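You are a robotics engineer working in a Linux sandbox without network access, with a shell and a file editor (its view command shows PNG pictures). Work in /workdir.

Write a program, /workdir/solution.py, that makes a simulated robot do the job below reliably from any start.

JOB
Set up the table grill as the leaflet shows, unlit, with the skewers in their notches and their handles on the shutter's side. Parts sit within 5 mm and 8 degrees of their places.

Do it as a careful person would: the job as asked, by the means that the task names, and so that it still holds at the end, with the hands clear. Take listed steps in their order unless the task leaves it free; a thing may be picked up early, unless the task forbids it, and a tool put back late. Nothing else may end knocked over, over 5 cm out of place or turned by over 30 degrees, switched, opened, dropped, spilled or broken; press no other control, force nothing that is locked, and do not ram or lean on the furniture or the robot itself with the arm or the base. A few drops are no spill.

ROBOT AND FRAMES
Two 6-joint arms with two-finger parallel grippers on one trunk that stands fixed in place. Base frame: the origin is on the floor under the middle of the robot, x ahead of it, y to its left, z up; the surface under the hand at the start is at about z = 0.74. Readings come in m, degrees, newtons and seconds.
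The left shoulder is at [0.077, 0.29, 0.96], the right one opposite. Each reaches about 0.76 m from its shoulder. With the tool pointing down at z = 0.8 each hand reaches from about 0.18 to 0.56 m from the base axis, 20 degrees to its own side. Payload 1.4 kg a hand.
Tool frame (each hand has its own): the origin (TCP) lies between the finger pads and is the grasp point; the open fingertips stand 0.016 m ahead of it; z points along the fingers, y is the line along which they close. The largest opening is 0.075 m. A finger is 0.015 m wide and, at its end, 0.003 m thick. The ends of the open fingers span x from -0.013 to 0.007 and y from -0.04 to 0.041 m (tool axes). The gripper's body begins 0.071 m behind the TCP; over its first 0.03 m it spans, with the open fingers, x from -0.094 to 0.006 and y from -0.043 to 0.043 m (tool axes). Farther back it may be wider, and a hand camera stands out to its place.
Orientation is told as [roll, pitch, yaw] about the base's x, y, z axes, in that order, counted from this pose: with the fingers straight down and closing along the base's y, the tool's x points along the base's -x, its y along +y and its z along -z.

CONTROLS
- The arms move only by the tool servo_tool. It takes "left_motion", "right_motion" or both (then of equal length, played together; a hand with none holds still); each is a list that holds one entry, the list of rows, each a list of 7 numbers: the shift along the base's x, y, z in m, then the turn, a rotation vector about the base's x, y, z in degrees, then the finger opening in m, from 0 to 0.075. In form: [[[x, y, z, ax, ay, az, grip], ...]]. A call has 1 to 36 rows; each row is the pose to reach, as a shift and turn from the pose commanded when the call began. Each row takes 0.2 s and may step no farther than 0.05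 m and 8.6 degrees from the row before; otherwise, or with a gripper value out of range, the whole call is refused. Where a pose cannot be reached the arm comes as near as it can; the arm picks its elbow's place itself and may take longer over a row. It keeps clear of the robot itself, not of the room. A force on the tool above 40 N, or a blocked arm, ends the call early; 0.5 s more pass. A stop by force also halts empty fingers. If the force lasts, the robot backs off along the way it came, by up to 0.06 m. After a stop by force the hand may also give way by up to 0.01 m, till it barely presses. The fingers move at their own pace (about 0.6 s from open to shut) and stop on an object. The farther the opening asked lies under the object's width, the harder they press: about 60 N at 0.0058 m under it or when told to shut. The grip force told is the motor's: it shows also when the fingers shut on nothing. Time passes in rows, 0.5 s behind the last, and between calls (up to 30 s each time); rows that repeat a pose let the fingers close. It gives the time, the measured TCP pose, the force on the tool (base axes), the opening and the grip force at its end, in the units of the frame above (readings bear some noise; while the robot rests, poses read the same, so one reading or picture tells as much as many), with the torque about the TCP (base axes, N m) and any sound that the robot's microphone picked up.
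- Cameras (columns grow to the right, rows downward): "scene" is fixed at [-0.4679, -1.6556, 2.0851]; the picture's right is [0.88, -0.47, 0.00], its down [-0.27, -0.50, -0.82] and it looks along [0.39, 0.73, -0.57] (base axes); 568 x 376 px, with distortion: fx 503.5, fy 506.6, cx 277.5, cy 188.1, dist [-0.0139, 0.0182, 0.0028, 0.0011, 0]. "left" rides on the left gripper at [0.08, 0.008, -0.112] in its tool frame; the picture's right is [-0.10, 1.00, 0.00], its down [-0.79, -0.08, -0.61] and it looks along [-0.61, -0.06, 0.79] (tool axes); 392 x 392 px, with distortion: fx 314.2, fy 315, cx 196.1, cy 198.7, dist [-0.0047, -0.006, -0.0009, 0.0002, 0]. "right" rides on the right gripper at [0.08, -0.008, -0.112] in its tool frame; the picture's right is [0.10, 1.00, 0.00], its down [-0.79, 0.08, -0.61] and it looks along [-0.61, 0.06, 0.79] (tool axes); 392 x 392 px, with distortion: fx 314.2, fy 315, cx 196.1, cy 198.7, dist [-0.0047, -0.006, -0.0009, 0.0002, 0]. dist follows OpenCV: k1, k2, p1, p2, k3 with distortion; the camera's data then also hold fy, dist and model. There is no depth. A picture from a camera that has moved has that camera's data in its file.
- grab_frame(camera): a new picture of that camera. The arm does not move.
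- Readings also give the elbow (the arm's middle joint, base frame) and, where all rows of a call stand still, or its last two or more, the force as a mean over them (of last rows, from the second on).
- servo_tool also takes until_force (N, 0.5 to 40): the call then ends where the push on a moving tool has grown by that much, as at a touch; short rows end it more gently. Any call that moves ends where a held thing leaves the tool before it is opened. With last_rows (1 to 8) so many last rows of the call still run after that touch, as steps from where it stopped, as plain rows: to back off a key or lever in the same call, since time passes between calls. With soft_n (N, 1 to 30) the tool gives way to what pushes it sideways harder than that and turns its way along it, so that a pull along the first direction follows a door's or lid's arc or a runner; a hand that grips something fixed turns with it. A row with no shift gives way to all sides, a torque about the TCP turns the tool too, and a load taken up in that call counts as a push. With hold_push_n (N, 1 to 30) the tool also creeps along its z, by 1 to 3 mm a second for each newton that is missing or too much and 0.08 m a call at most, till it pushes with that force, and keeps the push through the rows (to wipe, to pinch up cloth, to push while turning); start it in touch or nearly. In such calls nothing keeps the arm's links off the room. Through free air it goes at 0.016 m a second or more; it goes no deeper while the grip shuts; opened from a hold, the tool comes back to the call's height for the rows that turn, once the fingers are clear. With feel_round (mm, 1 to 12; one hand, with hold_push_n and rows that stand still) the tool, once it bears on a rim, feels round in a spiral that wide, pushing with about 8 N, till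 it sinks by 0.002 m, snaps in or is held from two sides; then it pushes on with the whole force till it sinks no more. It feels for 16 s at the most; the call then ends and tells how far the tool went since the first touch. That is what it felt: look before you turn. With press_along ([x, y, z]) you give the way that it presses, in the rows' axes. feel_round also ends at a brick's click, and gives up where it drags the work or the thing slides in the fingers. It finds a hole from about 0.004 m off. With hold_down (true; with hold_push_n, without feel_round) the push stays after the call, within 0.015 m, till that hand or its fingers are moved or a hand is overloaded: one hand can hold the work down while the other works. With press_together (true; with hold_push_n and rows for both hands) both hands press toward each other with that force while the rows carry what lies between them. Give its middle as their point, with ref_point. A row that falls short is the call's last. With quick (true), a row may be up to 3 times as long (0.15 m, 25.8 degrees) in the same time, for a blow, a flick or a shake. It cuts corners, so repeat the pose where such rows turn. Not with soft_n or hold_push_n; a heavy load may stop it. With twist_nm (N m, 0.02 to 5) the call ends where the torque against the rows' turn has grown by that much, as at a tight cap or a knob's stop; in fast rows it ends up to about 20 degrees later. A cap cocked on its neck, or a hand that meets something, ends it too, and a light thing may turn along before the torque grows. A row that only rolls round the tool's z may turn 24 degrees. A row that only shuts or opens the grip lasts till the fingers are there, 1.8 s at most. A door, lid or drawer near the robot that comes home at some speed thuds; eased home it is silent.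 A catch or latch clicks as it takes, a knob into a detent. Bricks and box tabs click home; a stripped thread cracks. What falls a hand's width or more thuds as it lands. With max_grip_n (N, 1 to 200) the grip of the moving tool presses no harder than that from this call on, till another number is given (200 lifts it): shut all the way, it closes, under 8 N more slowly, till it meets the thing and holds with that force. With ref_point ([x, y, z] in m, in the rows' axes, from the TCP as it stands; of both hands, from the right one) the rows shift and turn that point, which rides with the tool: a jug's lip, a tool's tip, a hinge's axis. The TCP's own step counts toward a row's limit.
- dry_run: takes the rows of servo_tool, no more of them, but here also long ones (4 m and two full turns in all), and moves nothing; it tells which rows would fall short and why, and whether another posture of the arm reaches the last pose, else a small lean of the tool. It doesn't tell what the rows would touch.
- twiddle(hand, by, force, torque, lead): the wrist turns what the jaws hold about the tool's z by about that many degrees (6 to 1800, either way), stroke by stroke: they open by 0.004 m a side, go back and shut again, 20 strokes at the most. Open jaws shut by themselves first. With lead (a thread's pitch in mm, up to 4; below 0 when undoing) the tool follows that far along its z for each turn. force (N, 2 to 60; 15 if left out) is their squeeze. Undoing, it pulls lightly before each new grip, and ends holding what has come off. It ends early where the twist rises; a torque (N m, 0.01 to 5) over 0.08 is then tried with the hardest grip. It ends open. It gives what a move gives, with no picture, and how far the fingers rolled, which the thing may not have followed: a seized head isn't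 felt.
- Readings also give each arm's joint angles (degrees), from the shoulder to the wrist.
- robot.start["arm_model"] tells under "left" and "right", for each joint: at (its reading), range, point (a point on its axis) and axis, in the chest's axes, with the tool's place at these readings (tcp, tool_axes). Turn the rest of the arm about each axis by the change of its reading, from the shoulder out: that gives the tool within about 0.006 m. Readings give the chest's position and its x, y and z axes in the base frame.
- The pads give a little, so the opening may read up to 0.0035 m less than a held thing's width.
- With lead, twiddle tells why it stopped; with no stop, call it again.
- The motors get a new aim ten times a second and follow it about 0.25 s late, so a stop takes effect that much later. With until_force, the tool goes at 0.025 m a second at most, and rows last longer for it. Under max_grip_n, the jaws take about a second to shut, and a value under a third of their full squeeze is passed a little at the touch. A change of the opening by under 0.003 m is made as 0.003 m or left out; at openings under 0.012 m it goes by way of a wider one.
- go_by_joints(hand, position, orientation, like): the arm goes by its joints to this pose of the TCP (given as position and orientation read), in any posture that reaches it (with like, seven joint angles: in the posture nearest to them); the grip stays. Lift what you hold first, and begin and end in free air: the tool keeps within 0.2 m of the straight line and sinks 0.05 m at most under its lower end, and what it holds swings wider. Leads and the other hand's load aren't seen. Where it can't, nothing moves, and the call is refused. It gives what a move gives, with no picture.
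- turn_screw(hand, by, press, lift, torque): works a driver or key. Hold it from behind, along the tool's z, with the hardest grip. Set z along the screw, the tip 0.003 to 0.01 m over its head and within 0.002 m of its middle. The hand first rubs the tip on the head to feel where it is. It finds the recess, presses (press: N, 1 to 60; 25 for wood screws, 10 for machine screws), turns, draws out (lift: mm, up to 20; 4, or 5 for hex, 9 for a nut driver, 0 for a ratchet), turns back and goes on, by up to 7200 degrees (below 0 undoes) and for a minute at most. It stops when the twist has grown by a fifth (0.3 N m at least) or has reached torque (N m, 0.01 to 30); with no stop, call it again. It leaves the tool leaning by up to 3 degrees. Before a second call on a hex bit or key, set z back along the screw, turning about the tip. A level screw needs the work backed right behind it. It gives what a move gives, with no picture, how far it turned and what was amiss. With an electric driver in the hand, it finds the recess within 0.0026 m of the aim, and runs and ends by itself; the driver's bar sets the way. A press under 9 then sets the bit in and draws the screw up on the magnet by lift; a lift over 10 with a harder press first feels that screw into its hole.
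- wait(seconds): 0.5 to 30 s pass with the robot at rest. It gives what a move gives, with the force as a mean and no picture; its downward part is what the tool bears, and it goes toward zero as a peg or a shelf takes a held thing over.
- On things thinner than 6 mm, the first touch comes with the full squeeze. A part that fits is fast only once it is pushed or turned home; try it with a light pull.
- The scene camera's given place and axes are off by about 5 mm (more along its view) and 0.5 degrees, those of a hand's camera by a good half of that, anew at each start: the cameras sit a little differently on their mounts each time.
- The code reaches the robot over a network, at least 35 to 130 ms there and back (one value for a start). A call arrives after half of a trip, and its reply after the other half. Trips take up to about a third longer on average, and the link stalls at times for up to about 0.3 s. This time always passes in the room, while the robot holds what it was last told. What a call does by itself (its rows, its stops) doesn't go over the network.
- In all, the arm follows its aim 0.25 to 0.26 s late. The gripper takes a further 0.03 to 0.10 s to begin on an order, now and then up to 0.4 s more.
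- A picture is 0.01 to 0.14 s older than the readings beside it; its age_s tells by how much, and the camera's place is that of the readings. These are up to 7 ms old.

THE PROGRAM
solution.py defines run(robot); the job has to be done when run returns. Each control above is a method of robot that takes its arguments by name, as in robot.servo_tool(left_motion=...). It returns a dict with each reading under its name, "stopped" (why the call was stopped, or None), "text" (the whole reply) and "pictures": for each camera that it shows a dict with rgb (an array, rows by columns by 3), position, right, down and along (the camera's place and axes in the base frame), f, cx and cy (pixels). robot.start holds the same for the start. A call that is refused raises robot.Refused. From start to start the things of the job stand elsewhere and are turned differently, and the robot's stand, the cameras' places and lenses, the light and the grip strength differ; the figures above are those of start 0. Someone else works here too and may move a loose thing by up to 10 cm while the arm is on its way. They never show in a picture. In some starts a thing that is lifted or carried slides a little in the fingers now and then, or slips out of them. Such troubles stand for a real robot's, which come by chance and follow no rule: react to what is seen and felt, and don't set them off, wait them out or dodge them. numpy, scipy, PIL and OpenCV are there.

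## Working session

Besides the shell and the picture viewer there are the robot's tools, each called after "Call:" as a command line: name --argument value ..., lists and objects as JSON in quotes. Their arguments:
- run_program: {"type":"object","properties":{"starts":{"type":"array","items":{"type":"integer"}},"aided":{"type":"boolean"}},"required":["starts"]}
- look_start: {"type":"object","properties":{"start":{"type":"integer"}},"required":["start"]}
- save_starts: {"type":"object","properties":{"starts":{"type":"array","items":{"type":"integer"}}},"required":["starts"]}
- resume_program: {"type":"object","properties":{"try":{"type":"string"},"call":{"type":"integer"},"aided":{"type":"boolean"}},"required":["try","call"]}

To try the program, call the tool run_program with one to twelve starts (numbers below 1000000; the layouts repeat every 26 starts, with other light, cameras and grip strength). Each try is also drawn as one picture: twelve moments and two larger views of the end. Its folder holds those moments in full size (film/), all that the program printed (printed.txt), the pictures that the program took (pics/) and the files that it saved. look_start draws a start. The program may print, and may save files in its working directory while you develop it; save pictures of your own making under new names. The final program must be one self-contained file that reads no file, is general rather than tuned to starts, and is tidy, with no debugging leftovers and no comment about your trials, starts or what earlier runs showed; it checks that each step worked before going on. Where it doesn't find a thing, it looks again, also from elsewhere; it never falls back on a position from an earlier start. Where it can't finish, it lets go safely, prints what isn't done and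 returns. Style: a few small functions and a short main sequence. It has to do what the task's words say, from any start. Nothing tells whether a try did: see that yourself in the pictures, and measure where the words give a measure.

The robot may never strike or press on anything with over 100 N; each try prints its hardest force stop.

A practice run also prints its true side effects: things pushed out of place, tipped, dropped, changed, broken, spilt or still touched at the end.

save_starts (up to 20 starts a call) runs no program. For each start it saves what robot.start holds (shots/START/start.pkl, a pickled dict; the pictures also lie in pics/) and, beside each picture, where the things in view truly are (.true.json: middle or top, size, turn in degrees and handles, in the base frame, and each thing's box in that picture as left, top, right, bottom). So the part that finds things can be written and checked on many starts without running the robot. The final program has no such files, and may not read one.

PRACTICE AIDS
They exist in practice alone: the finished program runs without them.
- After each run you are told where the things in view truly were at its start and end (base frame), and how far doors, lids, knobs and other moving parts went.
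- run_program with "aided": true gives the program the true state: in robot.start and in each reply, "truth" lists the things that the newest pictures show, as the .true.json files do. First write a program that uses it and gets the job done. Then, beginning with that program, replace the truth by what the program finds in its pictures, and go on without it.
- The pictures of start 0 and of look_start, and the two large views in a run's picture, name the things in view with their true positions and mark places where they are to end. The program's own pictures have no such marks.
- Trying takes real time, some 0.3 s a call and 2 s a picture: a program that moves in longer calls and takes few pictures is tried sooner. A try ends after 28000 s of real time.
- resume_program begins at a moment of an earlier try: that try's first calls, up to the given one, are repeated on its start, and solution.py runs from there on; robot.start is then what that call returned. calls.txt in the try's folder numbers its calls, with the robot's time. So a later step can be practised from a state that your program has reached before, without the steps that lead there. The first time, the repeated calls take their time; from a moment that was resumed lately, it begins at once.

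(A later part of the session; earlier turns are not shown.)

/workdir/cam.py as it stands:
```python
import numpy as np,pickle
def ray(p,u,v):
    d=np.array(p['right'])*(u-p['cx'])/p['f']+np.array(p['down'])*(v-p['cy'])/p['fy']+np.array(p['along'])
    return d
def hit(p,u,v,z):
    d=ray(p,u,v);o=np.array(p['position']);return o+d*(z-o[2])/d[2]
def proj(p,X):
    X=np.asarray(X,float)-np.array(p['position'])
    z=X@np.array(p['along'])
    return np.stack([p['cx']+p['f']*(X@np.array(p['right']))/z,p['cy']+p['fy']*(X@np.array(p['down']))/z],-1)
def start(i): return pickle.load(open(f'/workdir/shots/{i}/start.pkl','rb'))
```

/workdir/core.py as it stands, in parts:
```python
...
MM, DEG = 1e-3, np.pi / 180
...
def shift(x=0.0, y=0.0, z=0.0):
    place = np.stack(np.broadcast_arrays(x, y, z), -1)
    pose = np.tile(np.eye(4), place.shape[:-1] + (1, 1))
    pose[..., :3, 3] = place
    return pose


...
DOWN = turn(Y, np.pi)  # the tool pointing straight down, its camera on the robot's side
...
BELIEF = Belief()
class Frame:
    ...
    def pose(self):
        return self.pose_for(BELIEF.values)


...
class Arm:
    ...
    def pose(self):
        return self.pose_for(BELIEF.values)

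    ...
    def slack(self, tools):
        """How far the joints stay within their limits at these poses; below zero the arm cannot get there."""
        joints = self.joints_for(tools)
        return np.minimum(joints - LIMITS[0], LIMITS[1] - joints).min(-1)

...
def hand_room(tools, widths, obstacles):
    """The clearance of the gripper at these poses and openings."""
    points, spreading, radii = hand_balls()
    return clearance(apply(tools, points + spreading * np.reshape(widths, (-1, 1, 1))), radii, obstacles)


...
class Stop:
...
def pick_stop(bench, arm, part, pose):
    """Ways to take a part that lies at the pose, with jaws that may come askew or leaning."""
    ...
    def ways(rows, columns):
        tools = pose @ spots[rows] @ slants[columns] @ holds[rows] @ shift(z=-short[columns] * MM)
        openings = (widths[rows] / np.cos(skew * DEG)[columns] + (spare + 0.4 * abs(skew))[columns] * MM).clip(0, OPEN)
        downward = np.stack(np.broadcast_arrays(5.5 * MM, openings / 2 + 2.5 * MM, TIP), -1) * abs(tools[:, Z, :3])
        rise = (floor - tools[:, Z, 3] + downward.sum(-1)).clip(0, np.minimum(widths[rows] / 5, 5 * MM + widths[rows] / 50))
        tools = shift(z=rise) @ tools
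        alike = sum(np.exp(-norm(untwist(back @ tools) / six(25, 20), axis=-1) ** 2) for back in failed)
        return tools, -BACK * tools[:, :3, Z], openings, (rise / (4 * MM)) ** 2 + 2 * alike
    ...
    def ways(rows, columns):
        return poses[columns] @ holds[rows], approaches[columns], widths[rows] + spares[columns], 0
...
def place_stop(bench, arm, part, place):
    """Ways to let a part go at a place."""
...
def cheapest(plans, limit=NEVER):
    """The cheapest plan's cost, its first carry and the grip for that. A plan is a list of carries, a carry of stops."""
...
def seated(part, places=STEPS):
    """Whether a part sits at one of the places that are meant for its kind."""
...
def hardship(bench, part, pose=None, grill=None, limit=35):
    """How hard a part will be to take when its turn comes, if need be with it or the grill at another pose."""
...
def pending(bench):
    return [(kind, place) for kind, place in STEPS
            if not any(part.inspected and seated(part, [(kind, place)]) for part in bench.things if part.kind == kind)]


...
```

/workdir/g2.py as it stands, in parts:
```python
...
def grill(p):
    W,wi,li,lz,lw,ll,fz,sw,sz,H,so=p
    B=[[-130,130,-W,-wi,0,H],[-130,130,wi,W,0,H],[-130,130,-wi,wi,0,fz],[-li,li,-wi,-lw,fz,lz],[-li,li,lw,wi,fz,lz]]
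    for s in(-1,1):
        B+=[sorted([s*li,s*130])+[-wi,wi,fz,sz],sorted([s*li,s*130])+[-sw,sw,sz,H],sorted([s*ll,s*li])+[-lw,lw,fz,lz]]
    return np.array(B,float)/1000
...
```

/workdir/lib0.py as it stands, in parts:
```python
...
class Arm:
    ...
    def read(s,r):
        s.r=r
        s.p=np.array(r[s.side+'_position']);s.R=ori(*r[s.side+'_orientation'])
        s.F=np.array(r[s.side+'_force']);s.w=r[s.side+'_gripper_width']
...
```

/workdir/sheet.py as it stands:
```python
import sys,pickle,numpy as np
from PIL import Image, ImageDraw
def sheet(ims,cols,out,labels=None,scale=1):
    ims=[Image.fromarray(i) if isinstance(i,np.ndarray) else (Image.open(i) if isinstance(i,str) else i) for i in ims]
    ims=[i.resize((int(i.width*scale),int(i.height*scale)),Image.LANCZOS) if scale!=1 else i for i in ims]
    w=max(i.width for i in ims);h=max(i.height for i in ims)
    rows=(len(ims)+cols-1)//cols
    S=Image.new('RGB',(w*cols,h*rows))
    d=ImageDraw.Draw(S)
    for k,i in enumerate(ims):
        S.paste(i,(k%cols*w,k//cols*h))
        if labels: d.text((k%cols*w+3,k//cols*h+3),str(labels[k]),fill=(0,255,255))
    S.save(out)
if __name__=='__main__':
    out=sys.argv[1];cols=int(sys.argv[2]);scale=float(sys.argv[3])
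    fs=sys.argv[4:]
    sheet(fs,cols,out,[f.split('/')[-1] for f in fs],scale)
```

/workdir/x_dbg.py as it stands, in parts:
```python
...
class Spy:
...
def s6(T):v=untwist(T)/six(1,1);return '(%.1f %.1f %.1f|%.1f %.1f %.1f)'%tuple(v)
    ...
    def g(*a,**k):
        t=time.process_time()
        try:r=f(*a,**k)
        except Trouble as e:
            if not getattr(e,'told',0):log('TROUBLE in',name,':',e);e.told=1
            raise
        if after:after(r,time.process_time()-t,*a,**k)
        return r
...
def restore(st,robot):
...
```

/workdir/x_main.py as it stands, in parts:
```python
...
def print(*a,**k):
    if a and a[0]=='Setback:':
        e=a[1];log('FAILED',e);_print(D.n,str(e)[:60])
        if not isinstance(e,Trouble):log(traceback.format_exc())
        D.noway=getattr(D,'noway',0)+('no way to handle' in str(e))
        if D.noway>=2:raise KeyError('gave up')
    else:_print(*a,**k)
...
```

Call:
run_program --starts '[120,127,112,94,101,86]' --aided true

```text
start 120: the program ran to its end; ended at 3019 s after 1476 calls; force stops 0; side effects: none; picture: runs/025_start120/film.png
truly, at the start (base frame, m): ash pan middle [0.72, -0.291, 0.752], turned -87.0 degrees; fire grate middle [0.438, -0.254, 0.752], turned -84.0 degrees; fire grate middle [0.557, -0.24, 0.752], turned -89.0 degrees; charcoal stick middle [0.447, -0.356, 0.751], turned 160.0 degrees; charcoal stick middle [0.606, -0.394, 0.751], turned 20.0 degrees; charcoal stick middle [0.751, 0.072, 0.751], turned 142.0 degrees; charcoal stick middle [0.494, -0.11, 0.751], turned -102.0 degrees; vent shutter middle [0.402, 0.227, 0.766], turned -109.0 degrees; skewer rail middle [0.393, 0.024, 0.752], turned -92.0 degrees; skewer rail middle [0.449, -0.024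, 0.752], turned -89.0 degrees; chicken skewer middle [0.484, 0.227, 0.754], turned 2.0 degrees; leek skewer middle [0.654, 0.261, 0.754], turned 3.0 degrees; chicken skewer middle [0.532, 0.229, 0.754], turned 2.0 degrees; leek skewer middle [0.789, 0.241, 0.75], turned 16.0 degrees; chicken skewer middle [0.58, 0.231, 0.754], turned 2.0 degrees; shutter holder middle [0.402, 0.227, 0.748], turned -109.0 degrees
truly, at the end (base frame, m): ash pan middle [0.587, -0.05, 0.772], turned -68.0 degrees; fire grate middle [0.607, -0.101, 0.798], turned -67.0 degrees; fire grate middle [0.566, 0.004, 0.798], turned -68.0 degrees; charcoal stick middle [0.594, 0.001, 0.804], turned 90.0 degrees; charcoal stick middle [0.55, 0.046, 0.806], turned -159.0 degrees; charcoal stick middle [0.504, 0.378, 0.751], turned -151.0 degrees; charcoal stick middle [0.633, -0.09, 0.803], turned -61.0 degrees; vent shutter middle [0.521, -0.075, 0.779], turned 112.0 degrees; skewer rail middle [0.393, 0.024, 0.752], turned -92.0 degrees; skewer rail middle [0.449, -0.024, 0.752], turned -89.0 degrees; chicken skewer middle [0.484, 0.227, 0.754], turned 2.0 degrees; leek skewer middle [0.654, 0.261, 0.754], turned 3.0 degrees; chicken skewer middle [0.532, 0.229, 0.754], turned 2.0 degrees; leek skewer middle [0.789, 0.241, 0.75], turned 16.0 degrees; chicken skewer middle [0.58, 0.231, 0.754], turned 2.0 degrees; shutter holder middle [0.402, 0.227, 0.748], turned -110.0 degrees
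98 the pan lies awkwardly in the hand
220 stopped in row 5 (right hand): the held thing left the tool;
314 stopped in row 5 (right hand): the held thing left the tool;
626 the grill is not where it was
738 the grill is not where it was
743 stopped in row 5 (left hand): the held thing left the tool; 
877 something is in the way to the charcoal
1079 the charcoal does not go into its place
1256 the charcoal does not go into its place
1448 the charcoal does not go into its place
Not in place: charcoal, charcoal, rail, rail, chicken, leek, chicken, leek, chicken
left 9 carries 23
15 seen; char 13.0 -22/75, char 379.0 -83/0, char 4.7 7/0, char 50.4 89/50, chic 222.4 70/0, chic 227.0 70/0, chic 228.1 70/0, leek 306.9 71/0, leek 359.7 84/0, rail 136.5 -21/0, rail 197.2 -24/0

start 127: the program ran to its end; ended at 1473 s after 652 calls; force stops 2, the hardest at 40 N; side effects: none; picture: runs/025_start127/film.png
truly, at the start (base frame, m): ash pan middle [0.684, -0.203, 0.752], turned -102.0 degrees; fire grate middle [0.435, -0.161, 0.752], turned -94.0 degrees; fire grate middle [0.556, -0.179, 0.752], turned -90.0 degrees; charcoal stick middle [0.441, -0.306, 0.751], turned -12.0 degrees; charcoal stick middle [0.551, -0.296, 0.751], turned 5.0 degrees; charcoal stick middle [0.763, 0.041, 0.751], turned 73.0 degrees; charcoal stick middle [0.5, 0.019, 0.751], turned -93.0 degrees; vent shutter middle [0.396, 0.329, 0.766], turned -105.0 degrees; skewer rail middle [0.387, 0.12, 0.752], turned -90.0 degrees; skewer rail middle [0.443, 0.044, 0.752], turned -82.0 degrees; chicken skewer middle [0.478, 0.316, 0.754], turned 2.0 degrees; leek skewer middle [0.622, 0.32, 0.754], turned 2.0 degrees; chicken skewer middle [0.526, 0.317, 0.754], turned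 2.0 degrees; leek skewer middle [0.774, 0.241, 0.75], turned 17.0 degrees; chicken skewer middle [0.574, 0.319, 0.754], turned 2.0 degrees; drilled slat middle [0.406, -0.429, 0.75], turned 0.0 degrees
truly, at the end (base frame, m): ash pan middle [0.618, 0.065, 0.772], turned 90.0 degrees; fire grate middle [0.614, 0.119, 0.798], turned -90.0 degrees; fire grate middle [0.614, 0.005, 0.798], turned -90.0 degrees; charcoal stick middle [0.594, 0.12, 0.803], turned -96.0 degrees; charcoal stick middle [0.64, 0.009, 0.803], turned 92.0 degrees; charcoal stick middle [0.776, 0.009, 0.751], turned 57.0 degrees; charcoal stick middle [0.642, 0.118, 0.803], turned -96.0 degrees; vent shutter middle [0.546, 0.063, 0.779], turned -90.0 degrees; skewer rail middle [0.386, 0.12, 0.752], turned -90.0 degrees; skewer rail middle [0.443, 0.044, 0.752], turned -82.0 degrees; chicken skewer middle [0.478, 0.316, 0.754], turned 2.0 degrees; leek skewer middle [0.622, 0.32, 0.754], turned 2.0 degrees; chicken skewer middle [0.526, 0.317, 0.754], turned 2.0 degrees; leek skewer middle [0.774, 0.241, 0.75], turned 17.0 degrees; chicken skewer middle [0.574, 0.319, 0.754], turned 2.0 degrees; shutter holder middle [0.396, 0.329, 0.748], turned -105.0 degrees
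77 stopped in row 5 (right hand): the force on the tool passed 
79 stopped in row 8 (right hand): the force on the tool passed 
236 the grate is not where it was
351 the charcoal is not where it was
449 the charcoal is not where it was
521 no way to handle the charcoal
631 no way to handle the rail
left 8 carries 16
15 seen; char 146.5 -33/0, char 2.3 -6/0, char 3.2 -6/0, chic 193.1 -88/0, chic 203.4 -88/0, chic 224.4 -88/0, leek 233.2 -88/0, leek 240.3 -73/0, pan 3.3, rail 156.9 8/0, rail 213.3

start 112: the program ran to its end; ended at 1447 s after 768 calls; force stops 0; side effects: none; picture: runs/025_start112/film.png
truly, at the start (base frame, m): ash pan middle [0.727, -0.309, 0.752], turned -81.0 degrees; fire grate middle [0.428, -0.237, 0.752], turned -87.0 degrees; fire grate middle [0.56, -0.264, 0.752], turned -81.0 degrees; charcoal stick middle [0.415, -0.363, 0.751], turned 5.0 degrees; charcoal stick middle [0.585, -0.396, 0.751], turned -25.0 degrees; charcoal stick middle [0.509, 0.039, 0.751], turned -88.0 degrees; charcoal stick middle [0.506, -0.07, 0.751], turned -93.0 degrees; vent shutter middle [0.414, 0.271, 0.766], turned -107.0 degrees; skewer rail middle [0.402, -0.018, 0.752], turned -90.0 degrees; skewer rail middle [0.455, -0.017, 0.752], turned -85.0 degrees; chicken skewer middle [0.49, 0.225, 0.754], turned 0.0 degrees; leek skewer middle [0.609, 0.225, 0.754], turned 175.0 degrees; chicken skewer middle [0.538, 0.225, 0.754], turned 0.0 degrees; leek skewer middle [0.682, 0.225, 0.754], turned 0.0 degrees; chicken skewer middle [0.75, 0.158, 0.75], turned -171.0 degrees; shutter holder middle [0.414, 0.271, 0.748], turned -107.0 degrees
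truly, at the end (base frame, m): fire grate middle [0.618, 0.019, 0.798], turned -90.0 degrees; fire grate middle [0.616, -0.093, 0.798], turned -90.0 degrees; charcoal stick middle [0.652, 0.019, 0.804], turned -85.0 degrees; charcoal stick middle [0.585, -0.396, 0.751], turned -25.0 degrees; charcoal stick middle [0.509, 0.039, 0.751], turned -88.0 degrees; charcoal stick middle [0.506, -0.07, 0.751], turned -93.0 degrees; vent shutter middle [0.546, -0.038, 0.779], turned 90.0 degrees; skewer rail middle [0.402, -0.018, 0.752], turned -90.0 degrees; skewer rail middle [0.455, -0.017, 0.752], turned -85.0 degrees; chicken skewer middle [0.49, 0.225, 0.754], turned 0.0 degrees; leek skewer middle [0.609, 0.225, 0.754], turned 175.0 degrees; chicken skewer middle [0.538, 0.225, 0.754], turned 0.0 degrees; leek skewer middle [0.682, 0.225, 0.754], turned 0.0 degrees; chicken skewer middle [0.75, 0.158, 0.75], turned -171.0 degrees; shutter holder middle [0.414, 0.271, 0.748], turned -108.0 degrees
210 stopped in row 5 (right hand): the held thing left the tool;
401 stopped in row 4 (right hand): the held thing left the tool;
537 stopped in row 1 (left hand): the held thing left the tool; 
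591 stopped in row 1 (left hand): the held thing left the tool; 
647 stopped in row 1 (left hand): the held thing left the tool; 
700 stopped in row 1 (right hand): the held thing left the tool;
756 the charcoal was not gripped well
Not in place: charcoal, charcoal, charcoal, charcoal, rail, rail, chicken, leek, chicken, leek, chicken
left 11 carries 14
15 seen; char 100.7, char 103.8, char 12.1 5/75, char 307.5 65/0, chic 206.4 -90/0, chic 207.6 -81/0, chic 225.5 -90/0, leek 236.8 85/0, leek 250.4 -90/0, rail 148.1 5/0, rail 193.0

start 94: the program ran to its end; ended at 1950 s after 924 calls; force stops 1, the hardest at 40 N; side effects: none; picture: runs/025_start94/film.png
truly, at the start (base frame, m): ash pan middle [0.72, -0.291, 0.752], turned -87.0 degrees; fire grate middle [0.438, -0.254, 0.752], turned -84.0 degrees; fire grate middle [0.557, -0.239, 0.752], turned -89.0 degrees; charcoal stick middle [0.448, -0.356, 0.751], turned 160.0 degrees; charcoal stick middle [0.606, -0.393, 0.751], turned 20.0 degrees; charcoal stick middle [0.494, -0.11, 0.751], turned -102.0 degrees; vent shutter middle [0.402, 0.227, 0.766], turned -109.0 degrees; skewer rail middle [0.393, 0.024, 0.752], turned -92.0 degrees; skewer rail middle [0.449, -0.024, 0.752], turned -89.0 degrees; chicken skewer middle [0.484, 0.227, 0.754], turned 2.0 degrees; leek skewer middle [0.654, 0.261, 0.754], turned 3.0 degrees; chicken skewer middle [0.532, 0.229, 0.754], turned 2.0 degrees; leek skewer middle [0.789, 0.242, 0.75], turned 16.0 degrees; chicken skewer middle [0.58, 0.231, 0.754], turned 2.0 degrees; shutter holder middle [0.402, 0.227, 0.748], turned -109.0 degrees; drilled slat middle [0.406, -0.529, 0.75], turned 0.0 degrees
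truly, at the end (base frame, m): fire grate middle [0.578, 0.007, 0.798], turned -71.0 degrees; fire grate middle [0.612, -0.098, 0.798], turned -71.0 degrees; charcoal stick middle [0.597, 0.021, 0.803], turned 109.0 degrees; charcoal stick middle [0.553, -0.303, 0.751], turned -71.0 degrees; charcoal stick middle [0.555, 0.002, 0.803], turned 108.0 degrees; charcoal stick middle [0.635, -0.087, 0.803], turned 110.0 degrees; vent shutter middle [0.528, -0.068, 0.779], turned 108.0 degrees; skewer rail middle [0.393, 0.024, 0.752], turned -92.0 degrees; skewer rail middle [0.449, -0.024, 0.752], turned -89.0 degrees; chicken skewer middle [0.484, 0.227, 0.754], turned 2.0 degrees; leek skewer middle [0.654, 0.261, 0.754], turned 3.0 degrees; chicken skewer middle [0.532, 0.229, 0.754], turned 2.0 degrees; leek skewer middle [0.789, 0.242, 0.75], turned 16.0 degrees; chicken skewer middle [0.58, 0.231, 0.754], turned 2.0 degrees; shutter holder middle [0.402, 0.227, 0.748], turned -109.0 degrees
200 the grate is not where it was
314 stopped in row 22 (left hand): the force on the tool passed 
484 stopped in row 1 (right hand): the held thing left the tool;
766 no way to handle the charcoal
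898 no way to handle the charcoal
left 8 carries 17
14 seen; char 207.4, char 3.6, char 6.0, chic 217.6 73/0, chic 220.5 73/0, chic 225.2 73/0, leek 298.6 74/0, leek 349.6 87/0, rail 141.0 -18/0, rail 201.3 -21/0

start 101: the program ran to its end; ended at 1555 s after 822 calls; force stops 0; side effects: none; picture: runs/025_start101/film.png
truly, at the start (base frame, m): ash pan middle [0.684, -0.203, 0.752], turned -102.0 degrees; fire grate middle [0.435, -0.161, 0.752], turned -94.0 degrees; fire grate middle [0.556, -0.179, 0.752], turned -90.0 degrees; charcoal stick middle [0.441, -0.306, 0.751], turned -12.0 degrees; charcoal stick middle [0.551, -0.296, 0.751], turned 5.0 degrees; charcoal stick middle [0.763, 0.041, 0.751], turned 73.0 degrees; charcoal stick middle [0.5, 0.019, 0.751], turned -93.0 degrees; vent shutter middle [0.396, 0.329, 0.766], turned -105.0 degrees; skewer rail middle [0.387, 0.12, 0.752], turned -90.0 degrees; skewer rail middle [0.443, 0.044, 0.752], turned -82.0 degrees; chicken skewer middle [0.478, 0.316, 0.754], turned 2.0 degrees; leek skewer middle [0.622, 0.32, 0.754], turned 2.0 degrees; chicken skewer middle [0.526, 0.317, 0.754], turned 2.0 degrees; leek skewer middle [0.774, 0.241, 0.75], turned 17.0 degrees; chicken skewer middle [0.574, 0.319, 0.754], turned 2.0 degrees; drilled slat middle [0.406, -0.429, 0.75], turned 0.0 degrees
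truly, at the end (base frame, m): ash pan middle [0.617, 0.061, 0.772], turned 90.0 degrees; fire grate middle [0.615, 0.116, 0.798], turned -89.0 degrees; fire grate middle [0.615, 0.005, 0.798], turned -90.0 degrees; charcoal stick middle [0.596, 0.116, 0.803], turned -98.0 degrees; charcoal stick middle [0.642, 0.004, 0.803], turned 93.0 degrees; charcoal stick middle [0.763, 0.041, 0.751], turned 73.0 degrees; charcoal stick middle [0.642, 0.115, 0.803], turned -95.0 degrees; vent shutter middle [0.547, 0.062, 0.779], turned -90.0 degrees; skewer rail middle [0.387, 0.12, 0.752], turned -90.0 degrees; skewer rail middle [0.443, 0.044, 0.752], turned -82.0 degrees; chicken skewer middle [0.478, 0.316, 0.754], turned 2.0 degrees; leek skewer middle [0.622, 0.32, 0.754], turned 2.0 degrees; chicken skewer middle [0.526, 0.317, 0.754], turned 2.0 degrees; leek skewer middle [0.774, 0.241, 0.75], turned 17.0 degrees; chicken skewer middle [0.574, 0.319, 0.754], turned 2.0 degrees; shutter holder middle [0.396, 0.329, 0.748], turned -105.0 degrees
153 the pan does not go into its place
291 the pan does not go into its place
357 the pan was not gripped well
444 the pan does not go into its place
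725 no way to handle the charcoal
813 no way to handle the charcoal
left 9 carries 17
15 seen; char 137.8 -17/0, char 3.6, char 4.3 -8/0, char 4.5 -5/0, chic 193.3 -88/0, chic 203.7 -88/0, chic 224.9 -88/0, grat 3.3, leek 233.1 -88/0, leek 239.6 -73/0, rail 157.7 8/0, rail 213.3

start 86: the program ran to its end; ended at 613 s after 294 calls; force stops 0; side effects: none; picture: runs/025_start86/film.png
truly, at the start (base frame, m): ash pan middle [0.727, -0.309, 0.752], turned -81.0 degrees; fire grate middle [0.428, -0.237, 0.752], turned -87.0 degrees; fire grate middle [0.56, -0.264, 0.752], turned -81.0 degrees; charcoal stick middle [0.415, -0.363, 0.751], turned 5.0 degrees; charcoal stick middle [0.585, -0.396, 0.751], turned -25.0 degrees; charcoal stick middle [0.509, 0.039, 0.751], turned -88.0 degrees; charcoal stick middle [0.506, -0.07, 0.751], turned -93.0 degrees; vent shutter middle [0.414, 0.271, 0.766], turned -107.0 degrees; skewer rail middle [0.402, -0.018, 0.752], turned -90.0 degrees; skewer rail middle [0.455, -0.017, 0.752], turned -85.0 degrees; chicken skewer middle [0.49, 0.225, 0.754], turned 0.0 degrees; leek skewer middle [0.609, 0.225, 0.754], turned 175.0 degrees; chicken skewer middle [0.538, 0.225, 0.754], turned 0.0 degrees; leek skewer middle [0.682, 0.225, 0.754], turned 0.0 degrees; chicken skewer middle [0.75, 0.158, 0.75], turned -171.0 degrees; shutter holder middle [0.414, 0.271, 0.748], turned -107.0 degrees
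truly, at the end (base frame, m): fire grate middle [0.615, -0.095, 0.798], turned -90.0 degrees; fire grate middle [0.617, 0.019, 0.798], turned -90.0 degrees; charcoal stick middle [0.641, 0.022, 0.803], turned -89.0 degrees; charcoal stick middle [0.641, -0.091, 0.803], turned 88.0 degrees; charcoal stick middle [0.509, 0.039, 0.751], turned -88.0 degrees; charcoal stick middle [0.506, -0.07, 0.751], turned -93.0 degrees; vent shutter middle [0.547, -0.038, 0.779], turned 90.0 degrees; skewer rail middle [0.402, -0.018, 0.752], turned -90.0 degrees; skewer rail middle [0.455, -0.017, 0.752], turned -85.0 degrees; chicken skewer middle [0.49, 0.225, 0.754], turned 0.0 degrees; leek skewer middle [0.609, 0.225, 0.754], turned 175.0 degrees; chicken skewer middle [0.538, 0.225, 0.754], turned 0.0 degrees; leek skewer middle [0.682, 0.225, 0.754], turned 0.0 degrees; chicken skewer middle [0.75, 0.158, 0.75], turned -171.0 degrees; shutter holder middle [0.414, 0.271, 0.748], turned -108.0 degrees
246 no way to handle the charcoal
285 no way to handle the charcoal
left 9 carries 9
15 seen; char 100.9, char 104.0, char 3.2, char 4.1, chic 207.2 -90/0, chic 208.1 -81/0, chic 226.3 -90/0, leek 237.7 85/0, leek 251.3 -90/0, rail 148.2 5/0, rail 193.1
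```

```bash
cd /workdir; cat lg.py; python lg.py 025 86 225-294 | cut -c1-200 | head -120
```

```text
import sys,glob,re
run=glob.glob('/workdir/runs/%03d_start%s'%(int(sys.argv[1]),sys.argv[2]))[0]
for l in open(run+'/log.txt'):
    m=re.match(r'\[(\d+)\]',l)
    if m and not re.search(r"\]\s+go |grip 75|cheapest",l) and any(int(a.split('-')[0])<=int(m[1])<=int(a.split('-')[-1]) for a in sys.argv[3:]) and 'TEXT stopped' not in l:
        l=re.sub(r' +',' ',l.rstrip());l=re.sub(r' rot \[.*?\]','',l).replace('vs truth','T').replace('miss(base) ','').replace('[ ','[')
        print(l[:150])
[225] loc r charcoal 1.00 24 moved (0.1 0.6 0.8|-0.7 -2.6 1.1) T [0.7 1.6 2.3] tilt 14
[225] loc r grill 0.93 277 moved (-0.6 0.2 1.1|0.0 0.1 0.0) T [5.2 -14.1 -0. ]
[225] release (-0.0 -0.0 2.0|0.0 -6.3 179.9) opening 26
[227] move [1.5 0.7 3.2] F [0.2 0. 1.2]
[228] loc r charcoal 0.97 22 moved (-0.1 -0.0 -0.2|-0.1 0.0 0.0) T [0.9 1.1 -0.3] tilt 17
[228] loc r grill 0.93 199 moved (-0.2 -0.2 -0.9|-0.0 -0.1 0.1) T [5.2 -14.1 -0. ]
[229] move [-0.3 -1.2 -0.4] F [-4.3 -2.4 -0.5]
[230] move [-1. 1. -0.5] F [-4.5 -1.5 -0.5]
[231] move [1.5 0.2 1.1] F [-5.2 -1.8 -1. ]
[232] loc r charcoal 0.00 10 moved (0.0 0.0 0.0|-0.0 -0.0 0.0) T [2.1 0.9 1. ] tilt 17
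[232] loc r grill 0.87 150 moved (-0.8 -0.3 0.6|-0.2 0.3 0.1) T [5.2 -14. -0. ]
[232] bottom charcoal [-0.3 1.9 0.9] top 1.3
[233] move [1.6 -0.4 -0.1] F [3.3 1. 1.9]
[233] nudged [0.3 1.7 1. ]
[234] move [1.3 0.6 0.4] F [4.9 1.5 1.4]
[234] nudged [-0.7 1.4 1.5]
[235] move [-0.2 0.2 0.1] F [5.2 2. 0.5]
[235] nudged [-0.2 -0.3 1.6]
[235] before release TRUE [-3. 0.1 2.2] yaw 1 tilt 17
[236] grip 25.9 -> 25.5
[237] opened TRUE [-3. 1.1 0.2] yaw -2 tilt 0
[238] grip 25.9 -> 25.5
[239] move [-1.7 -2. -1.8] F [-0.3 -0.3 -2. ]
[242] loc r grill 0.94 219 moved (-0.4 -0.5 -0.2|0.1 -0.1 0.1) T [5.2 -14. -0. ]
[242] inspect charcoal 0.83 (-0.5 -2.0 0.1|-1.0 -0.3 -2.5)
[244] loc r grill 0.93 552 moved (-0.6 0.8 0.4|0.1 -0.0 -0.0) T [5.3 -14. -0. ]
[244] inspect charcoal 0.89 (9.2 -8.4 -5.6|3.6 0.9 -2.9)
[246] loc r grill 0.86*/0.85 431 moved (-0.0 -0.1 -0.0|-0.0 0.0 -0.1) T [5.3 -14. -0. ]
[246] inspect charcoal 0.87 (0.3 -1.8 0.4|-2.0 -0.2 -2.5)
[246] inspected charcoal 0.87/0.87 err [2.8 0.3 0.2] tilt 0 TRUE [-3. 1.1 0.2] yaw -2 tilt 0
[246] PLACED charcoal (-0.3 1.9 0.4|0.3 -3.0 177.4) True
[246] CHECKPOINT 9 cpu 108 wall 620
[246] barred 0
[246] FAILED no way to handle the charcoal
[248] loc r grill 0.83*/0.83 634 moved (-0.7 -0.6 -0.3|-0.1 0.1 0.1) T [5.2 -14. -0. ]
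[252] loc r grill 0.87 455 moved (-0.3 -0.4 -0.3|0.0 0.0 0.0) T [5.2 -14. -0. ]
[254] loc r grill 0.87 420 moved (-0.2 -0.2 -0.0|-0.0 -0.0 -0.0) T [5.2 -14. -0. ]
[256] loc r grill 0.93 476 moved (2.8 1.4 -1.4|0.0 -0.3 -0.2) T [5.3 -14.1 -0. ]
[258] loc r grill 0.89*/0.90 687 moved (-0.6 -1.3 -1.1|-0.1 0.0 0.1) T [5.2 -14.1 -0. ]
[260] loc r grill 0.88*/0.88 284 moved (-0.0 0.8 0.2|0.1 0.0 -0.0) T
[262] loc r grill 0.93 145 moved (-0.9 -0.3 0.9|-0.1 0.2 -0.1) T
[264] loc r grill 0.89*/0.89 558 moved (-4.3 -2.1 -1.5|-0.2 0.4 0.2) T [5.2 -14. -0.1]
[267] loc l grill 0.91 698 moved (0.3 -0.7 -0.4|-0.1 -0.1 0.0) T [5.2 -14. -0.1]
[269] loc l grill 0.88 732 moved (0.2 0.1 -0.1|0.0 -0.1 0.0) T [5.2 -14. -0.1]
[271] loc l grill 0.95 124 moved (-3.7 0.3 -1.6|-0.1 0.3 0.2) T
[283] loc l grill 0.90 181 moved (0.8 -0.5 0.4|-0.0 0.0 -0.2) T [5.2 -13.7 -0.1]
[285] loc l platter 0.80 419 moved (1.2 -3.6 1.3|0.2 0.4 -1.1) T [-0.7 -1.9 0.1] tilt 0
[285] loc r rail 0.95 429 moved (-1.0 0.1 0.1|-0.2 -0.0 0.9) T [-2.1 -2. 0.1] tilt 0
[285] loc r rail 0.79 416 moved (-3.7 -0.7 0.1|0.3 0.0 -1.3) T [-1.4 -1.4 0.1] tilt 0
[285] loc r charcoal 0.86 65 moved (-0.2 -0.9 -0.1|-0.0 -0.0 -2.2) T [-0.9 -1.5 0.6] tilt 0
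[285] loc r charcoal 0.97 66 moved (1.8 2.3 -0.1|0.0 -0.0 -1.6) T [-3.3 -3.2 0.6] tilt 0
[285] loc l chicken 0.86 273 moved (0.0 2.2 -0.0|-0.0 -0.0 1.8) T [-1.5 -48.8 0.4] tilt 0
[285] loc l chicken 0.85 275 moved (-1.0 1.9 0.1|-0.0 -0.0 1.6) T [-1.7 -0.8 0.4] tilt 0
[285] loc l chicken 0.75 272 moved (1.6 3.3 0.0|0.0 -0.0 -1.6) T [-2.5 -5.9 0.3] tilt 0
[285] loc l leek 0.79 317 moved (0.3 -3.6 -0.0|-0.0 -0.1 -0.5) T [-2.2 -2. 0.5] tilt 0
[285] loc l leek 0.89 226 moved (1.2 -0.9 -0.3|0.0 -0.1 1.6) T [-4.3 2. 0.5] tilt 0
[285] loc l holder 1.00 196 moved (-1.0 -1.1 -0.5|-0.3 0.0 -1.3) T [0.8 -1.2 -0.1] tilt 0
[285] things Counter({'charcoal': 4, 'chicken': 3, 'grate': 2, 'rail': 2, 'leek': 2, 'leaflet': 1, 'pan': 1, 'shutter': 1, 'platter': 1, 'holder': 1})
[285] CHECKPOINT 9 cpu 164 wall 777
[285] barred 0
[285] FAILED no way to handle the charcoal
[288] grip 82.7 -> 74.7
[290] grip 82.4 -> 74.4
[294] END pan [0. -0.4 -0.5] yaw 0 tilt 0
[294] END grate [1. -1.4 0. ] yaw 0 tilt 0
[294] END grate [-1. 0.6 0. ] yaw 0 tilt 0
[294] END charcoal [-4. 1.1 0.2] yaw 1 tilt 0
[294] END charcoal [-3. 1.1 0.2] yaw -2 tilt 0
[294] END charcoal [-21. -83.9 -51.8] yaw 2 tilt 0
[294] END charcoal [-24. -86.9 -51.8] yaw -3 tilt 0
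[294] END shutter [0. 0.8 -0.1] yaw 0 tilt 0
[294] END rail [-20. -171.4 -86.6] yaw 0 tilt 0
[294] END rail [-21. -118.4 -86.6] yaw 5 tilt 0
[294] END chicken [-175. -110.1 -91.9] yaw -90 tilt 0
[294] END leek [-219. 8.9 -92.1] yaw 85 tilt 0
[294] END chicken [-175. -62.1 -91.9] yaw -90 tilt 0
[294] END leek [-219. 81.9 -92.1] yaw -90 tilt 0
[294] END chicken [-108. 149.9 -95.9] yaw -81 tilt 0
```

View /workdir/runs/025_start86/film.png

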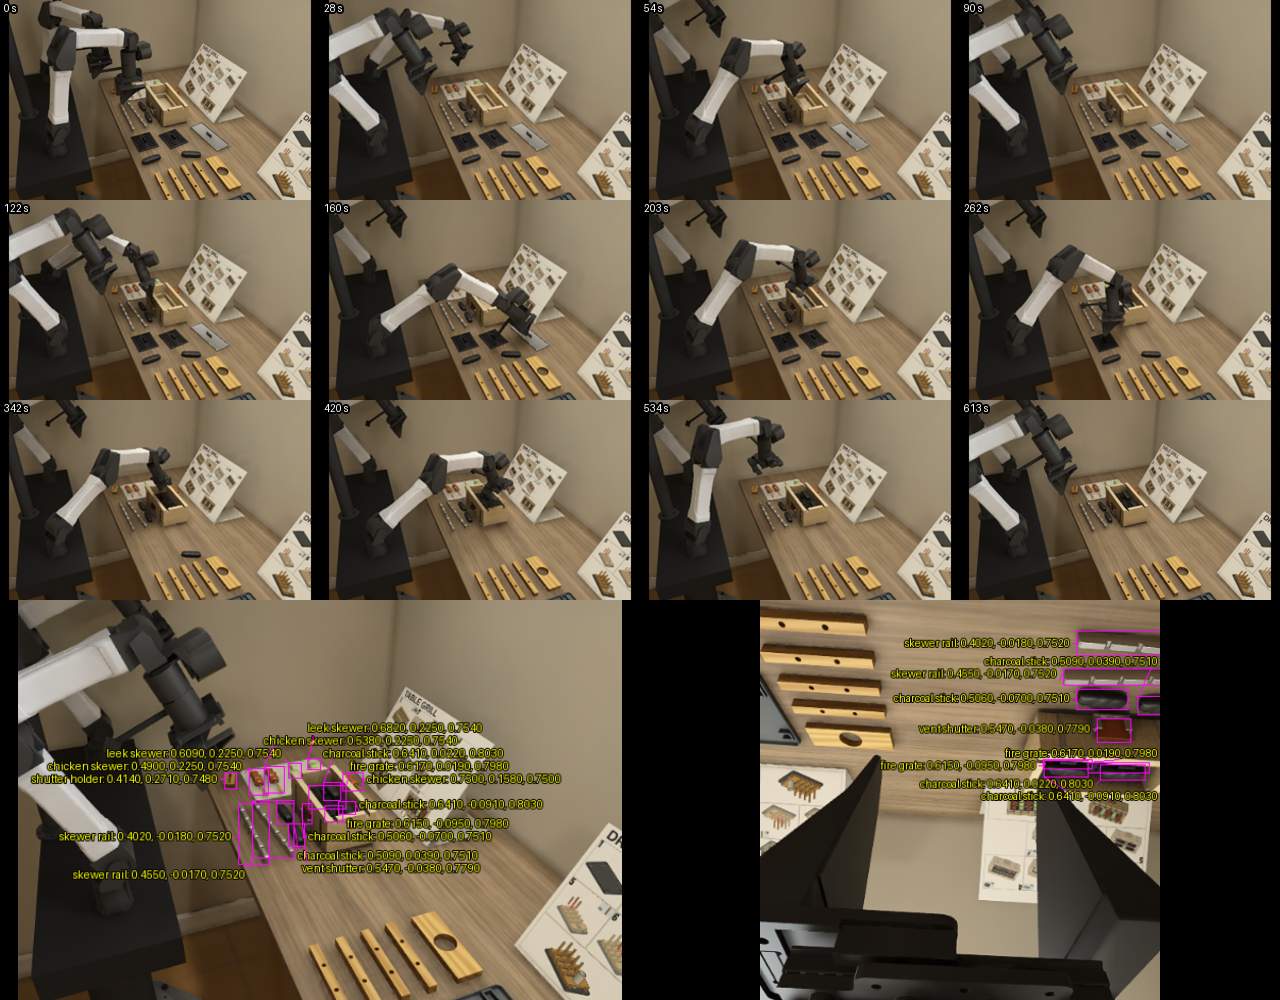

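```bash
cd /workdir; cat rp.py; cat > d1.py <<'EOF'
import sys,glob
exec(open('/workdir/core.py').read());exec(open('/workdir/x_dbg.py').read())
def log(*a):print(*a)
from cam import start
class R:
    start=start(0)
def load(run,s,n):
    st=pickle.load(open('/workdir/runs/%03d_start%s/ck/%s.pkl'%(int(run),s,n),'rb'));return restore(st,R())
if __name__=='__main__':
    b=load(*sys.argv[1:4]);kind,place=pending(b)[0];print(kind,s6(place))
    parts=[p for p in b.things if p.kind==kind and not seated(p)]
    for p in parts:
        print(s6(p.pose),s6(inv(b.grill.pose)@p.pose),'hard',hardship(b,p))
        for a in b.arms:print('  pick',a.side,cheapest([[(pick_stop(b,a,p,p.pose),)]],45)[0])
    for a in b.arms:print('  place',a.side,cheapest([[(place_stop(b,a,parts[0],b.grill.pose@place),)]],45)[0])
EOF
export OMP_NUM_THREADS=1; python d1.py 25 86 246 | grep -v cheapest
```

```text
# helpers to look at a run's recorded shots offline
import pickle,json,glob,sys,re,os
exec(open('/workdir/core.py').read())
_cwd=os.getcwd();os.makedirs('/tmp/fake',exist_ok=True);os.chdir('/tmp/fake')
exec(open('/workdir/x_dbg.py').read())
from cam import start
from sheet import sheet
class Dummy:
    def __init__(s):os.chdir('/workdir');s.start=start(0);os.chdir('/tmp/fake')
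def rdir(r,s):return glob.glob('/workdir/runs/%03d_start%s'%(int(r),s))[0]
def calls(run):
    """call number -> (args, last reply with readings, picture file, truth)"""
    rec=pickle.load(open(run+'/rec.pkl','rb'));pics=sorted(glob.glob(run+'/pics/*.json'),key=lambda f:int(f.split('/')[-1].split('_')[0]))[3:];p=0;out={};last=None
    for n,(a,r) in enumerate(rec,1):
        f=None
        if 'camera' in a:f=pics[p];p+=1
        else:last=r
        out[n]=(a,last,f,r.get('truth'))
    return out
def picture(f):
    j=json.load(open(f));j['rgb']=np.array(Image.open(f[:-4]+'png').convert('RGB'));return j
def bench_at(run,n):
    n=max(k for k in (int(f.split('/')[-1][:-4]) for f in glob.glob(run+'/ck/*.pkl')) if k<=n)
    BELIEF.__init__();return restore(pickle.load(open(run+'/ck/%d.pkl'%n,'rb')),Dummy())
charcoal (-56.0 -23.5 51.3|0.0 0.0 0.0)
(512.5 -80.7 740.0|-0.0 -0.0 85.2) (31.2 -108.5 0.0|-0.0 -0.0 176.6) hard 3.0
  pick left 2.1439643
  pick right 0.9181766
(515.9 26.1 739.9|-0.0 -0.0 -89.6) (-75.6 -107.6 0.0|0.0 -0.0 1.7) hard 3.0
  pick left 1.0872905
  pick right 1.4884092
  place left inf
  place right inf
```

```bash
cd /workdir; cat > /tmp/q.py <<'EOF'
exec(open('/workdir/d1.py').read().split("if __name__")[0])
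b=load(25,86,246)
for t in b.things:print(t.kind,s6(inv(b.grill.pose)@t.pose))
kind,place=pending(b)[0];p=[p for p in b.things if p.kind==kind and not seated(p)][0]
allt=list(b.things)
for t in allt:
    if t.carrier is b.grill:
        b.things=[o for o in allt if o is not t]
        print('without',t.kind,[cheapest([[(place_stop(b,a,p,b.grill.pose@place),)]],45)[0] for a in b.arms])
EOF
export OMP_NUM_THREADS=1; python /tmp/q.py | grep -v cheapest
```

```text
leaflet (-15.9 184.7 0.0|-30.0 -0.4 1.3)
pan (0.7 -0.5 20.1|-0.0 0.1 0.2)
platter (-260.0 -33.5 0.2|0.1 0.5 0.2)
grate (-56.4 1.5 45.8|-0.1 -0.0 -0.2)
grate (57.7 -0.9 45.8|-0.1 -0.1 -0.0)
rail (-18.6 -212.5 0.0|0.2 0.0 -0.3)
rail (-19.5 -160.6 0.0|-0.1 0.0 5.1)
charcoal (55.7 25.3 51.7|0.3 -3.0 177.4)
charcoal (-58.6 25.8 51.6|3.0 -0.0 0.6)
charcoal (31.2 -108.5 0.0|-0.0 -0.0 176.6)
charcoal (-75.6 -107.6 0.0|0.0 -0.0 1.7)
chicken (-281.6 -79.2 4.0|-0.0 -0.0 179.8)
chicken (-279.2 -127.4 4.0|0.0 -0.0 179.8)
chicken (-181.7 137.9 0.0|0.0 -0.0 9.4)
leek (-248.1 -12.0 4.0|0.0 -0.0 -5.3)
leek (-282.2 62.6 3.9|-0.0 0.0 -179.8)
holder (-312.9 -202.5 0.0|0.3 0.0 162.8)
shutter (-0.0 -69.4 16.7|-0.6 0.0 0.4)
without pan [inf, inf]
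without grate [inf, inf]
without grate [inf, inf]
without charcoal [inf, inf]
without charcoal [inf, inf]
without shutter [inf, inf]
```

```bash
cd /workdir; cat > /tmp/q.py <<'EOF'
exec(open('/workdir/d1.py').read().split("if __name__")[0])
b=load(25,86,246)
kind,place=pending(b)[0];p=[p for p in b.things if p.kind==kind and not seated(p)][0]
print(s6(b.grill.pose))
for a in b.arms:
    print(a.side,s6(a.foot.pose),BELIEF.values[a.offsets]/DEG)
    st=place_stop(b,a,p,b.grill.pose@place)
    r,c=np.unravel_index(np.arange(st.costs.size),st.costs.shape)
    k=st.costs[r,c]<12;r,c=r[k],c[k]
    tools,app,op,_=st.ways(r,c)
    sl=a.slack(tools)/DEG;g=sl>0
    print(len(r),g.sum())
    room=hand_room(tools[g],op[g],st.obstacles)
    print(np.sort(room)[-5:]*1000)
    gg=np.argsort(-room)[:5]
    for i in gg:
        t=tools[g][i];print(s6(inv(b.grill.pose)@t@DOWN),op[g][i],[round(1000*hand_room(shift(*s*app[g][i])@t[None],op[g][i],st.obstacles)[0],1) for s in np.linspace(0,1,8)**2],[round(a.slack(shift(*s*app[g][i])@t[None])[0]/DEG,1) for s in (0,.5,1)])
EOF
export OMP_NUM_THREADS=1; python /tmp/q.py | grep -v cheapest
```

```text
(no output)
```

```bash
cd /workdir; export OMP_NUM_THREADS=1; python /tmp/q.py 2>&1 | tail; echo rc $?; cat /tmp/q.py | head -3; free -m
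```

```text
rc 0
exec(open('/workdir/d1.py').read().split("if __name__")[0])
b=load(25,86,246)
kind,place=pending(b)[0];p=[p for p in b.things if p.kind==kind and not seated(p)][0]
               total        used        free      shared  buff/cache   available
Mem:            3984         242        3841          13          50        3742
Swap:              0           0           0
```

```bash
cd /workdir; wc /tmp/q.py; export OMP_NUM_THREADS=1; python /tmp/q.py > /tmp/o1 2>&1; echo rc $?; cat /tmp/o1
```

```text
 17  41 886 /tmp/q.py
rc 137bash: 13520 Killed                     python /tmp/q.py > /tmp/o1 2>&1
```

```bash
cd /workdir; sed -i 's/room=hand_room(tools\[g\],op\[g\],st.obstacles)/room=np.concatenate([hand_room(t,o,st.obstacles) for t,o in zip(np.array_split(tools[g],200),np.array_split(op[g],200))])/' /tmp/q.py; export OMP_NUM_THREADS=1; python /tmp/q.py > /tmp/o1 2>&1; echo rc $?; cat /tmp/o1
```

```text
rc 0
(621.7 -52.0 740.0|0.0 -0.0 -91.3)
left (58.3 302.2 965.0|0.4 -0.5 -0.4) [-0.8  0.6 -0.5 -2.6  0.8 -0.2]
252000 44492
[-1.  -0.9 -0.9 -0.2 -0.2]
(-95.9 -23.9 89.3|11.6 -34.9 -3.7) 0.026 [np.float64(-0.2), np.float64(-0.1), np.float64(0.6), np.float64(3.6), np.float64(7.6), np.float64(11.7), np.float64(16.6), np.float64(23.4)] [np.float64(1.8), np.float64(-3.2), np.float64(-3.2)]
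(-95.9 -23.9 89.3|11.6 -34.9 -3.7) 0.026 [np.float64(-0.2), np.float64(-0.1), np.float64(0.6), np.float64(3.6), np.float64(7.6), np.float64(11.7), np.float64(16.6), np.float64(23.4)] [np.float64(1.8), np.float64(-3.2), np.float64(-3.2)]
(-91.5 -24.6 90.4|-7.7 -28.0 176.8) 0.026 [np.float64(-0.9), np.float64(-0.6), np.float64(-0.4), np.float64(-0.5), np.float64(3.0), np.float64(7.2), np.float64(14.9), np.float64(23.9)] [np.float64(6.0), np.float64(2.8), np.float64(-3.2)]
(-91.5 -24.6 90.4|-7.7 -28.0 176.8) 0.026 [np.float64(-0.9), np.float64(-0.6), np.float64(-0.4), np.float64(-0.5), np.float64(3.0), np.float64(7.2), np.float64(14.9), np.float64(23.9)] [np.float64(6.0), np.float64(2.8), np.float64(-3.2)]
(-90.5 -24.6 90.5|0.0 -28.2 177.8) 0.026 [np.float64(-1.0), np.float64(-0.3), np.float64(0.4), np.float64(0.7), np.float64(4.4), np.float64(9.0), np.float64(15.8), np.float64(24.3)] [np.float64(2.0), np.float64(-3.2), np.float64(-3.2)]
right (64.2 -300.8 960.5|-0.5 -0.0 -0.3) [-0.6  0.1 -0.3  1.5  1.9  2.9]
252000 45176
[-0.6 -0.2 -0.2  0.1  0.1]
(-15.3 -22.4 88.7|-60.5 11.6 -166.2) 0.026 [np.float64(0.1), np.float64(0.5), np.float64(2.5), np.float64(5.5), np.float64(9.6), np.float64(13.4), np.float64(18.1), np.float64(24.9)] [np.float64(1.1), np.float64(-3.3), np.float64(-3.3)]
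(-15.3 -22.4 88.7|-60.5 11.6 -166.2) 0.026 [np.float64(0.1), np.float64(0.5), np.float64(2.5), np.float64(5.5), np.float64(9.6), np.float64(13.4), np.float64(18.1), np.float64(24.9)] [np.float64(1.1), np.float64(-3.3), np.float64(-3.3)]
(-16.1 -23.9 89.3|-52.8 17.6 -167.4) 0.026 [np.float64(-0.2), np.float64(-0.1), np.float64(0.6), np.float64(3.6), np.float64(7.6), np.float64(11.7), np.float64(16.6), np.float64(23.4)] [np.float64(8.5), np.float64(2.8), np.float64(-3.3)]
(-16.1 -23.9 89.3|-52.8 17.6 -167.4) 0.026 [np.float64(-0.2), np.float64(-0.1), np.float64(0.6), np.float64(3.6), np.float64(7.6), np.float64(11.7), np.float64(16.6), np.float64(23.4)] [np.float64(8.5), np.float64(2.8), np.float64(-3.3)]
(-16.9 -24.0 89.8|-45.6 17.9 -170.0) 0.026 [np.float64(-0.6), np.float64(-0.3), np.float64(2.0), np.float64(4.7), np.float64(8.0), np.float64(11.9), np.float64(16.7), np.float64(23.5)] [np.float64(0.4), np.float64(-3.3), np.float64(-3.3)]
```

```bash
cd /workdir; cat > /tmp/q.py <<'EOF'
import pickle,numpy as np,glob
np.set_printoptions(precision=4,suppress=True,linewidth=200)
for r in sorted(glob.glob('runs/025*')):
    rec=pickle.load(open(r+'/rec.pkl','rb'))
    x=[q for a,q in rec if 'left_position' in q][20]
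    print(r,x['chest position'],x['chest axes'][0])
EOF
python /tmp/q.py; grep -h "loc . grill" runs/025_start86/log.txt | sed 's/ \+/ /g' | head -24 | cut -c1-130; grep -c . runs/025_start86/log.txt
```

```text
runs/025_start101 [0.0001, -0.0, 0.9601] [1.0, 0.0, 0.0]
runs/025_start112 [-0.0001, -0.0001, 0.9599] [1.0, 0.0, 0.0]
runs/025_start120 [0.0001, -0.0, 0.9598] [1.0, 0.0, 0.0]
runs/025_start127 [0.0001, -0.0001, 0.9601] [1.0, 0.0, 0.0]
runs/025_start86 [0.0, 0.0001, 0.9601] [1.0, 0.0, 0.0]
runs/025_start94 [0.0, -0.0001, 0.9602] [1.0, 0.0, 0.0]
[3] loc l grill 1074 moved (0.2 0.3 -23.6|-2.3 1.1 -0.0) vs truth 
[5] loc l grill 0.90 804 moved (3.3 5.2 6.9|0.1 -0.0 0.4) vs truth [15.6 -3.1 -0. ]
[7] loc l grill 0.91 959 moved (0.5 -0.5 0.3|-0.0 -0.0 0.0) vs truth [17.3 -0.5 -0. ]
[11] loc l grill 0.91 764 moved (2.2 -0.6 0.8|0.1 -0.1 -0.1) vs truth [18.2 1.2 -0. ]
[13] loc l grill 0.92 676 moved (0.3 -0.2 -0.6|0.0 0.0 0.1) vs truth [19. 2.5 -0. ]
[17] loc l grill 0.92 639 moved (-1.2 1.5 0.8|0.2 0.1 0.1) vs truth 
[21] loc l grill 0.89*/0.89 437 moved (-0.0 -0.9 -1.7|-0.1 0.1 -0.1) vs truth 
[23] loc l grill 0.90*/0.90 1011 moved (-2.0 0.3 -1.8|0.0 0.2 0.2) vs truth 
[27] loc l grill 0.88*/0.88 851 moved (0.4 -1.0 0.5|-0.0 0.0 -0.1) vs truth 
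[30] loc r grill 0.88 655 moved (-6.9 -15.0 5.7|1.8 2.0 2.4) vs truth [ 4.9 -12.8 -0. ]
[32] loc r grill 0.85 850 moved (2.3 1.4 1.4|0.2 -0.2 -0.2) vs truth [ 5.8 -14.8 -0. ]
[34] loc r grill 0.87*/0.87 582 moved (-4.7 -2.2 -0.7|-0.0 0.2 0.1) vs truth 
[36] loc r grill 0.84 83 moved (1.7 0.8 -2.7|-0.0 -0.2 -0.2) vs truth 
[38] loc r grill 0.80*/0.83 918 moved (-0.6 -0.6 1.0|0.1 0.2 -0.0) vs truth [ 5. -14.1 -0. ]
[40] loc r grill 0.89*/0.88 852 moved (-0.3 -1.3 -3.1|-0.3 -0.0 -0.1) vs truth [ 4.7 -15. -0. ]
[42] loc r grill 0.93 407 moved (-0.9 -0.1 0.2|0.1 -0.0 0.2) vs truth [ 4.9 -14.6 -0. ]
[56] loc l grill 0.90*/0.91 499 moved (-0.1 -0.2 -0.5|-0.0 -0.2 0.1) vs truth [ 5.7 -15.1 -0. ]
[59] loc l grill 0.94 414 moved (0.5 -0.6 -0.1|-0.1 -0.1 -0.0) vs truth [ 5.7 -15.1 -0. ]
[64] loc l grill 0.91*/0.92 345 moved (1.2 -0.5 -0.4|-0.0 0.0 -0.1) vs truth [ 5.7 -14.1 -0. ]
[69] loc l grill 0.89*/0.89 554 moved (-1.7 1.2 0.5|0.1 0.0 0.3) vs truth [ 5.7 -14. -0. ]
[83] loc r grill 0.91*/0.90 288 moved (1.0 0.7 0.5|0.0 0.1 -0.1) vs truth [ 5.6 -14.2 -0. ]
[86] loc r grill 0.87 178 moved (-0.1 -0.7 -1.1|-0.0 -0.1 0.1) vs truth [ 5.7 -14.2 -0. ]
[96] loc r grill 0.94 497 moved (-1.0 -1.6 -0.7|-0.2 0.1 -0.0) vs truth [ 5.6 -14.2 -0. ]
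[98] loc r grill 0.94 615 moved (0.3 0.2 0.8|0.1 0.1 -0.1) vs truth [ 5.6 -14.2 -0. ]
511
```

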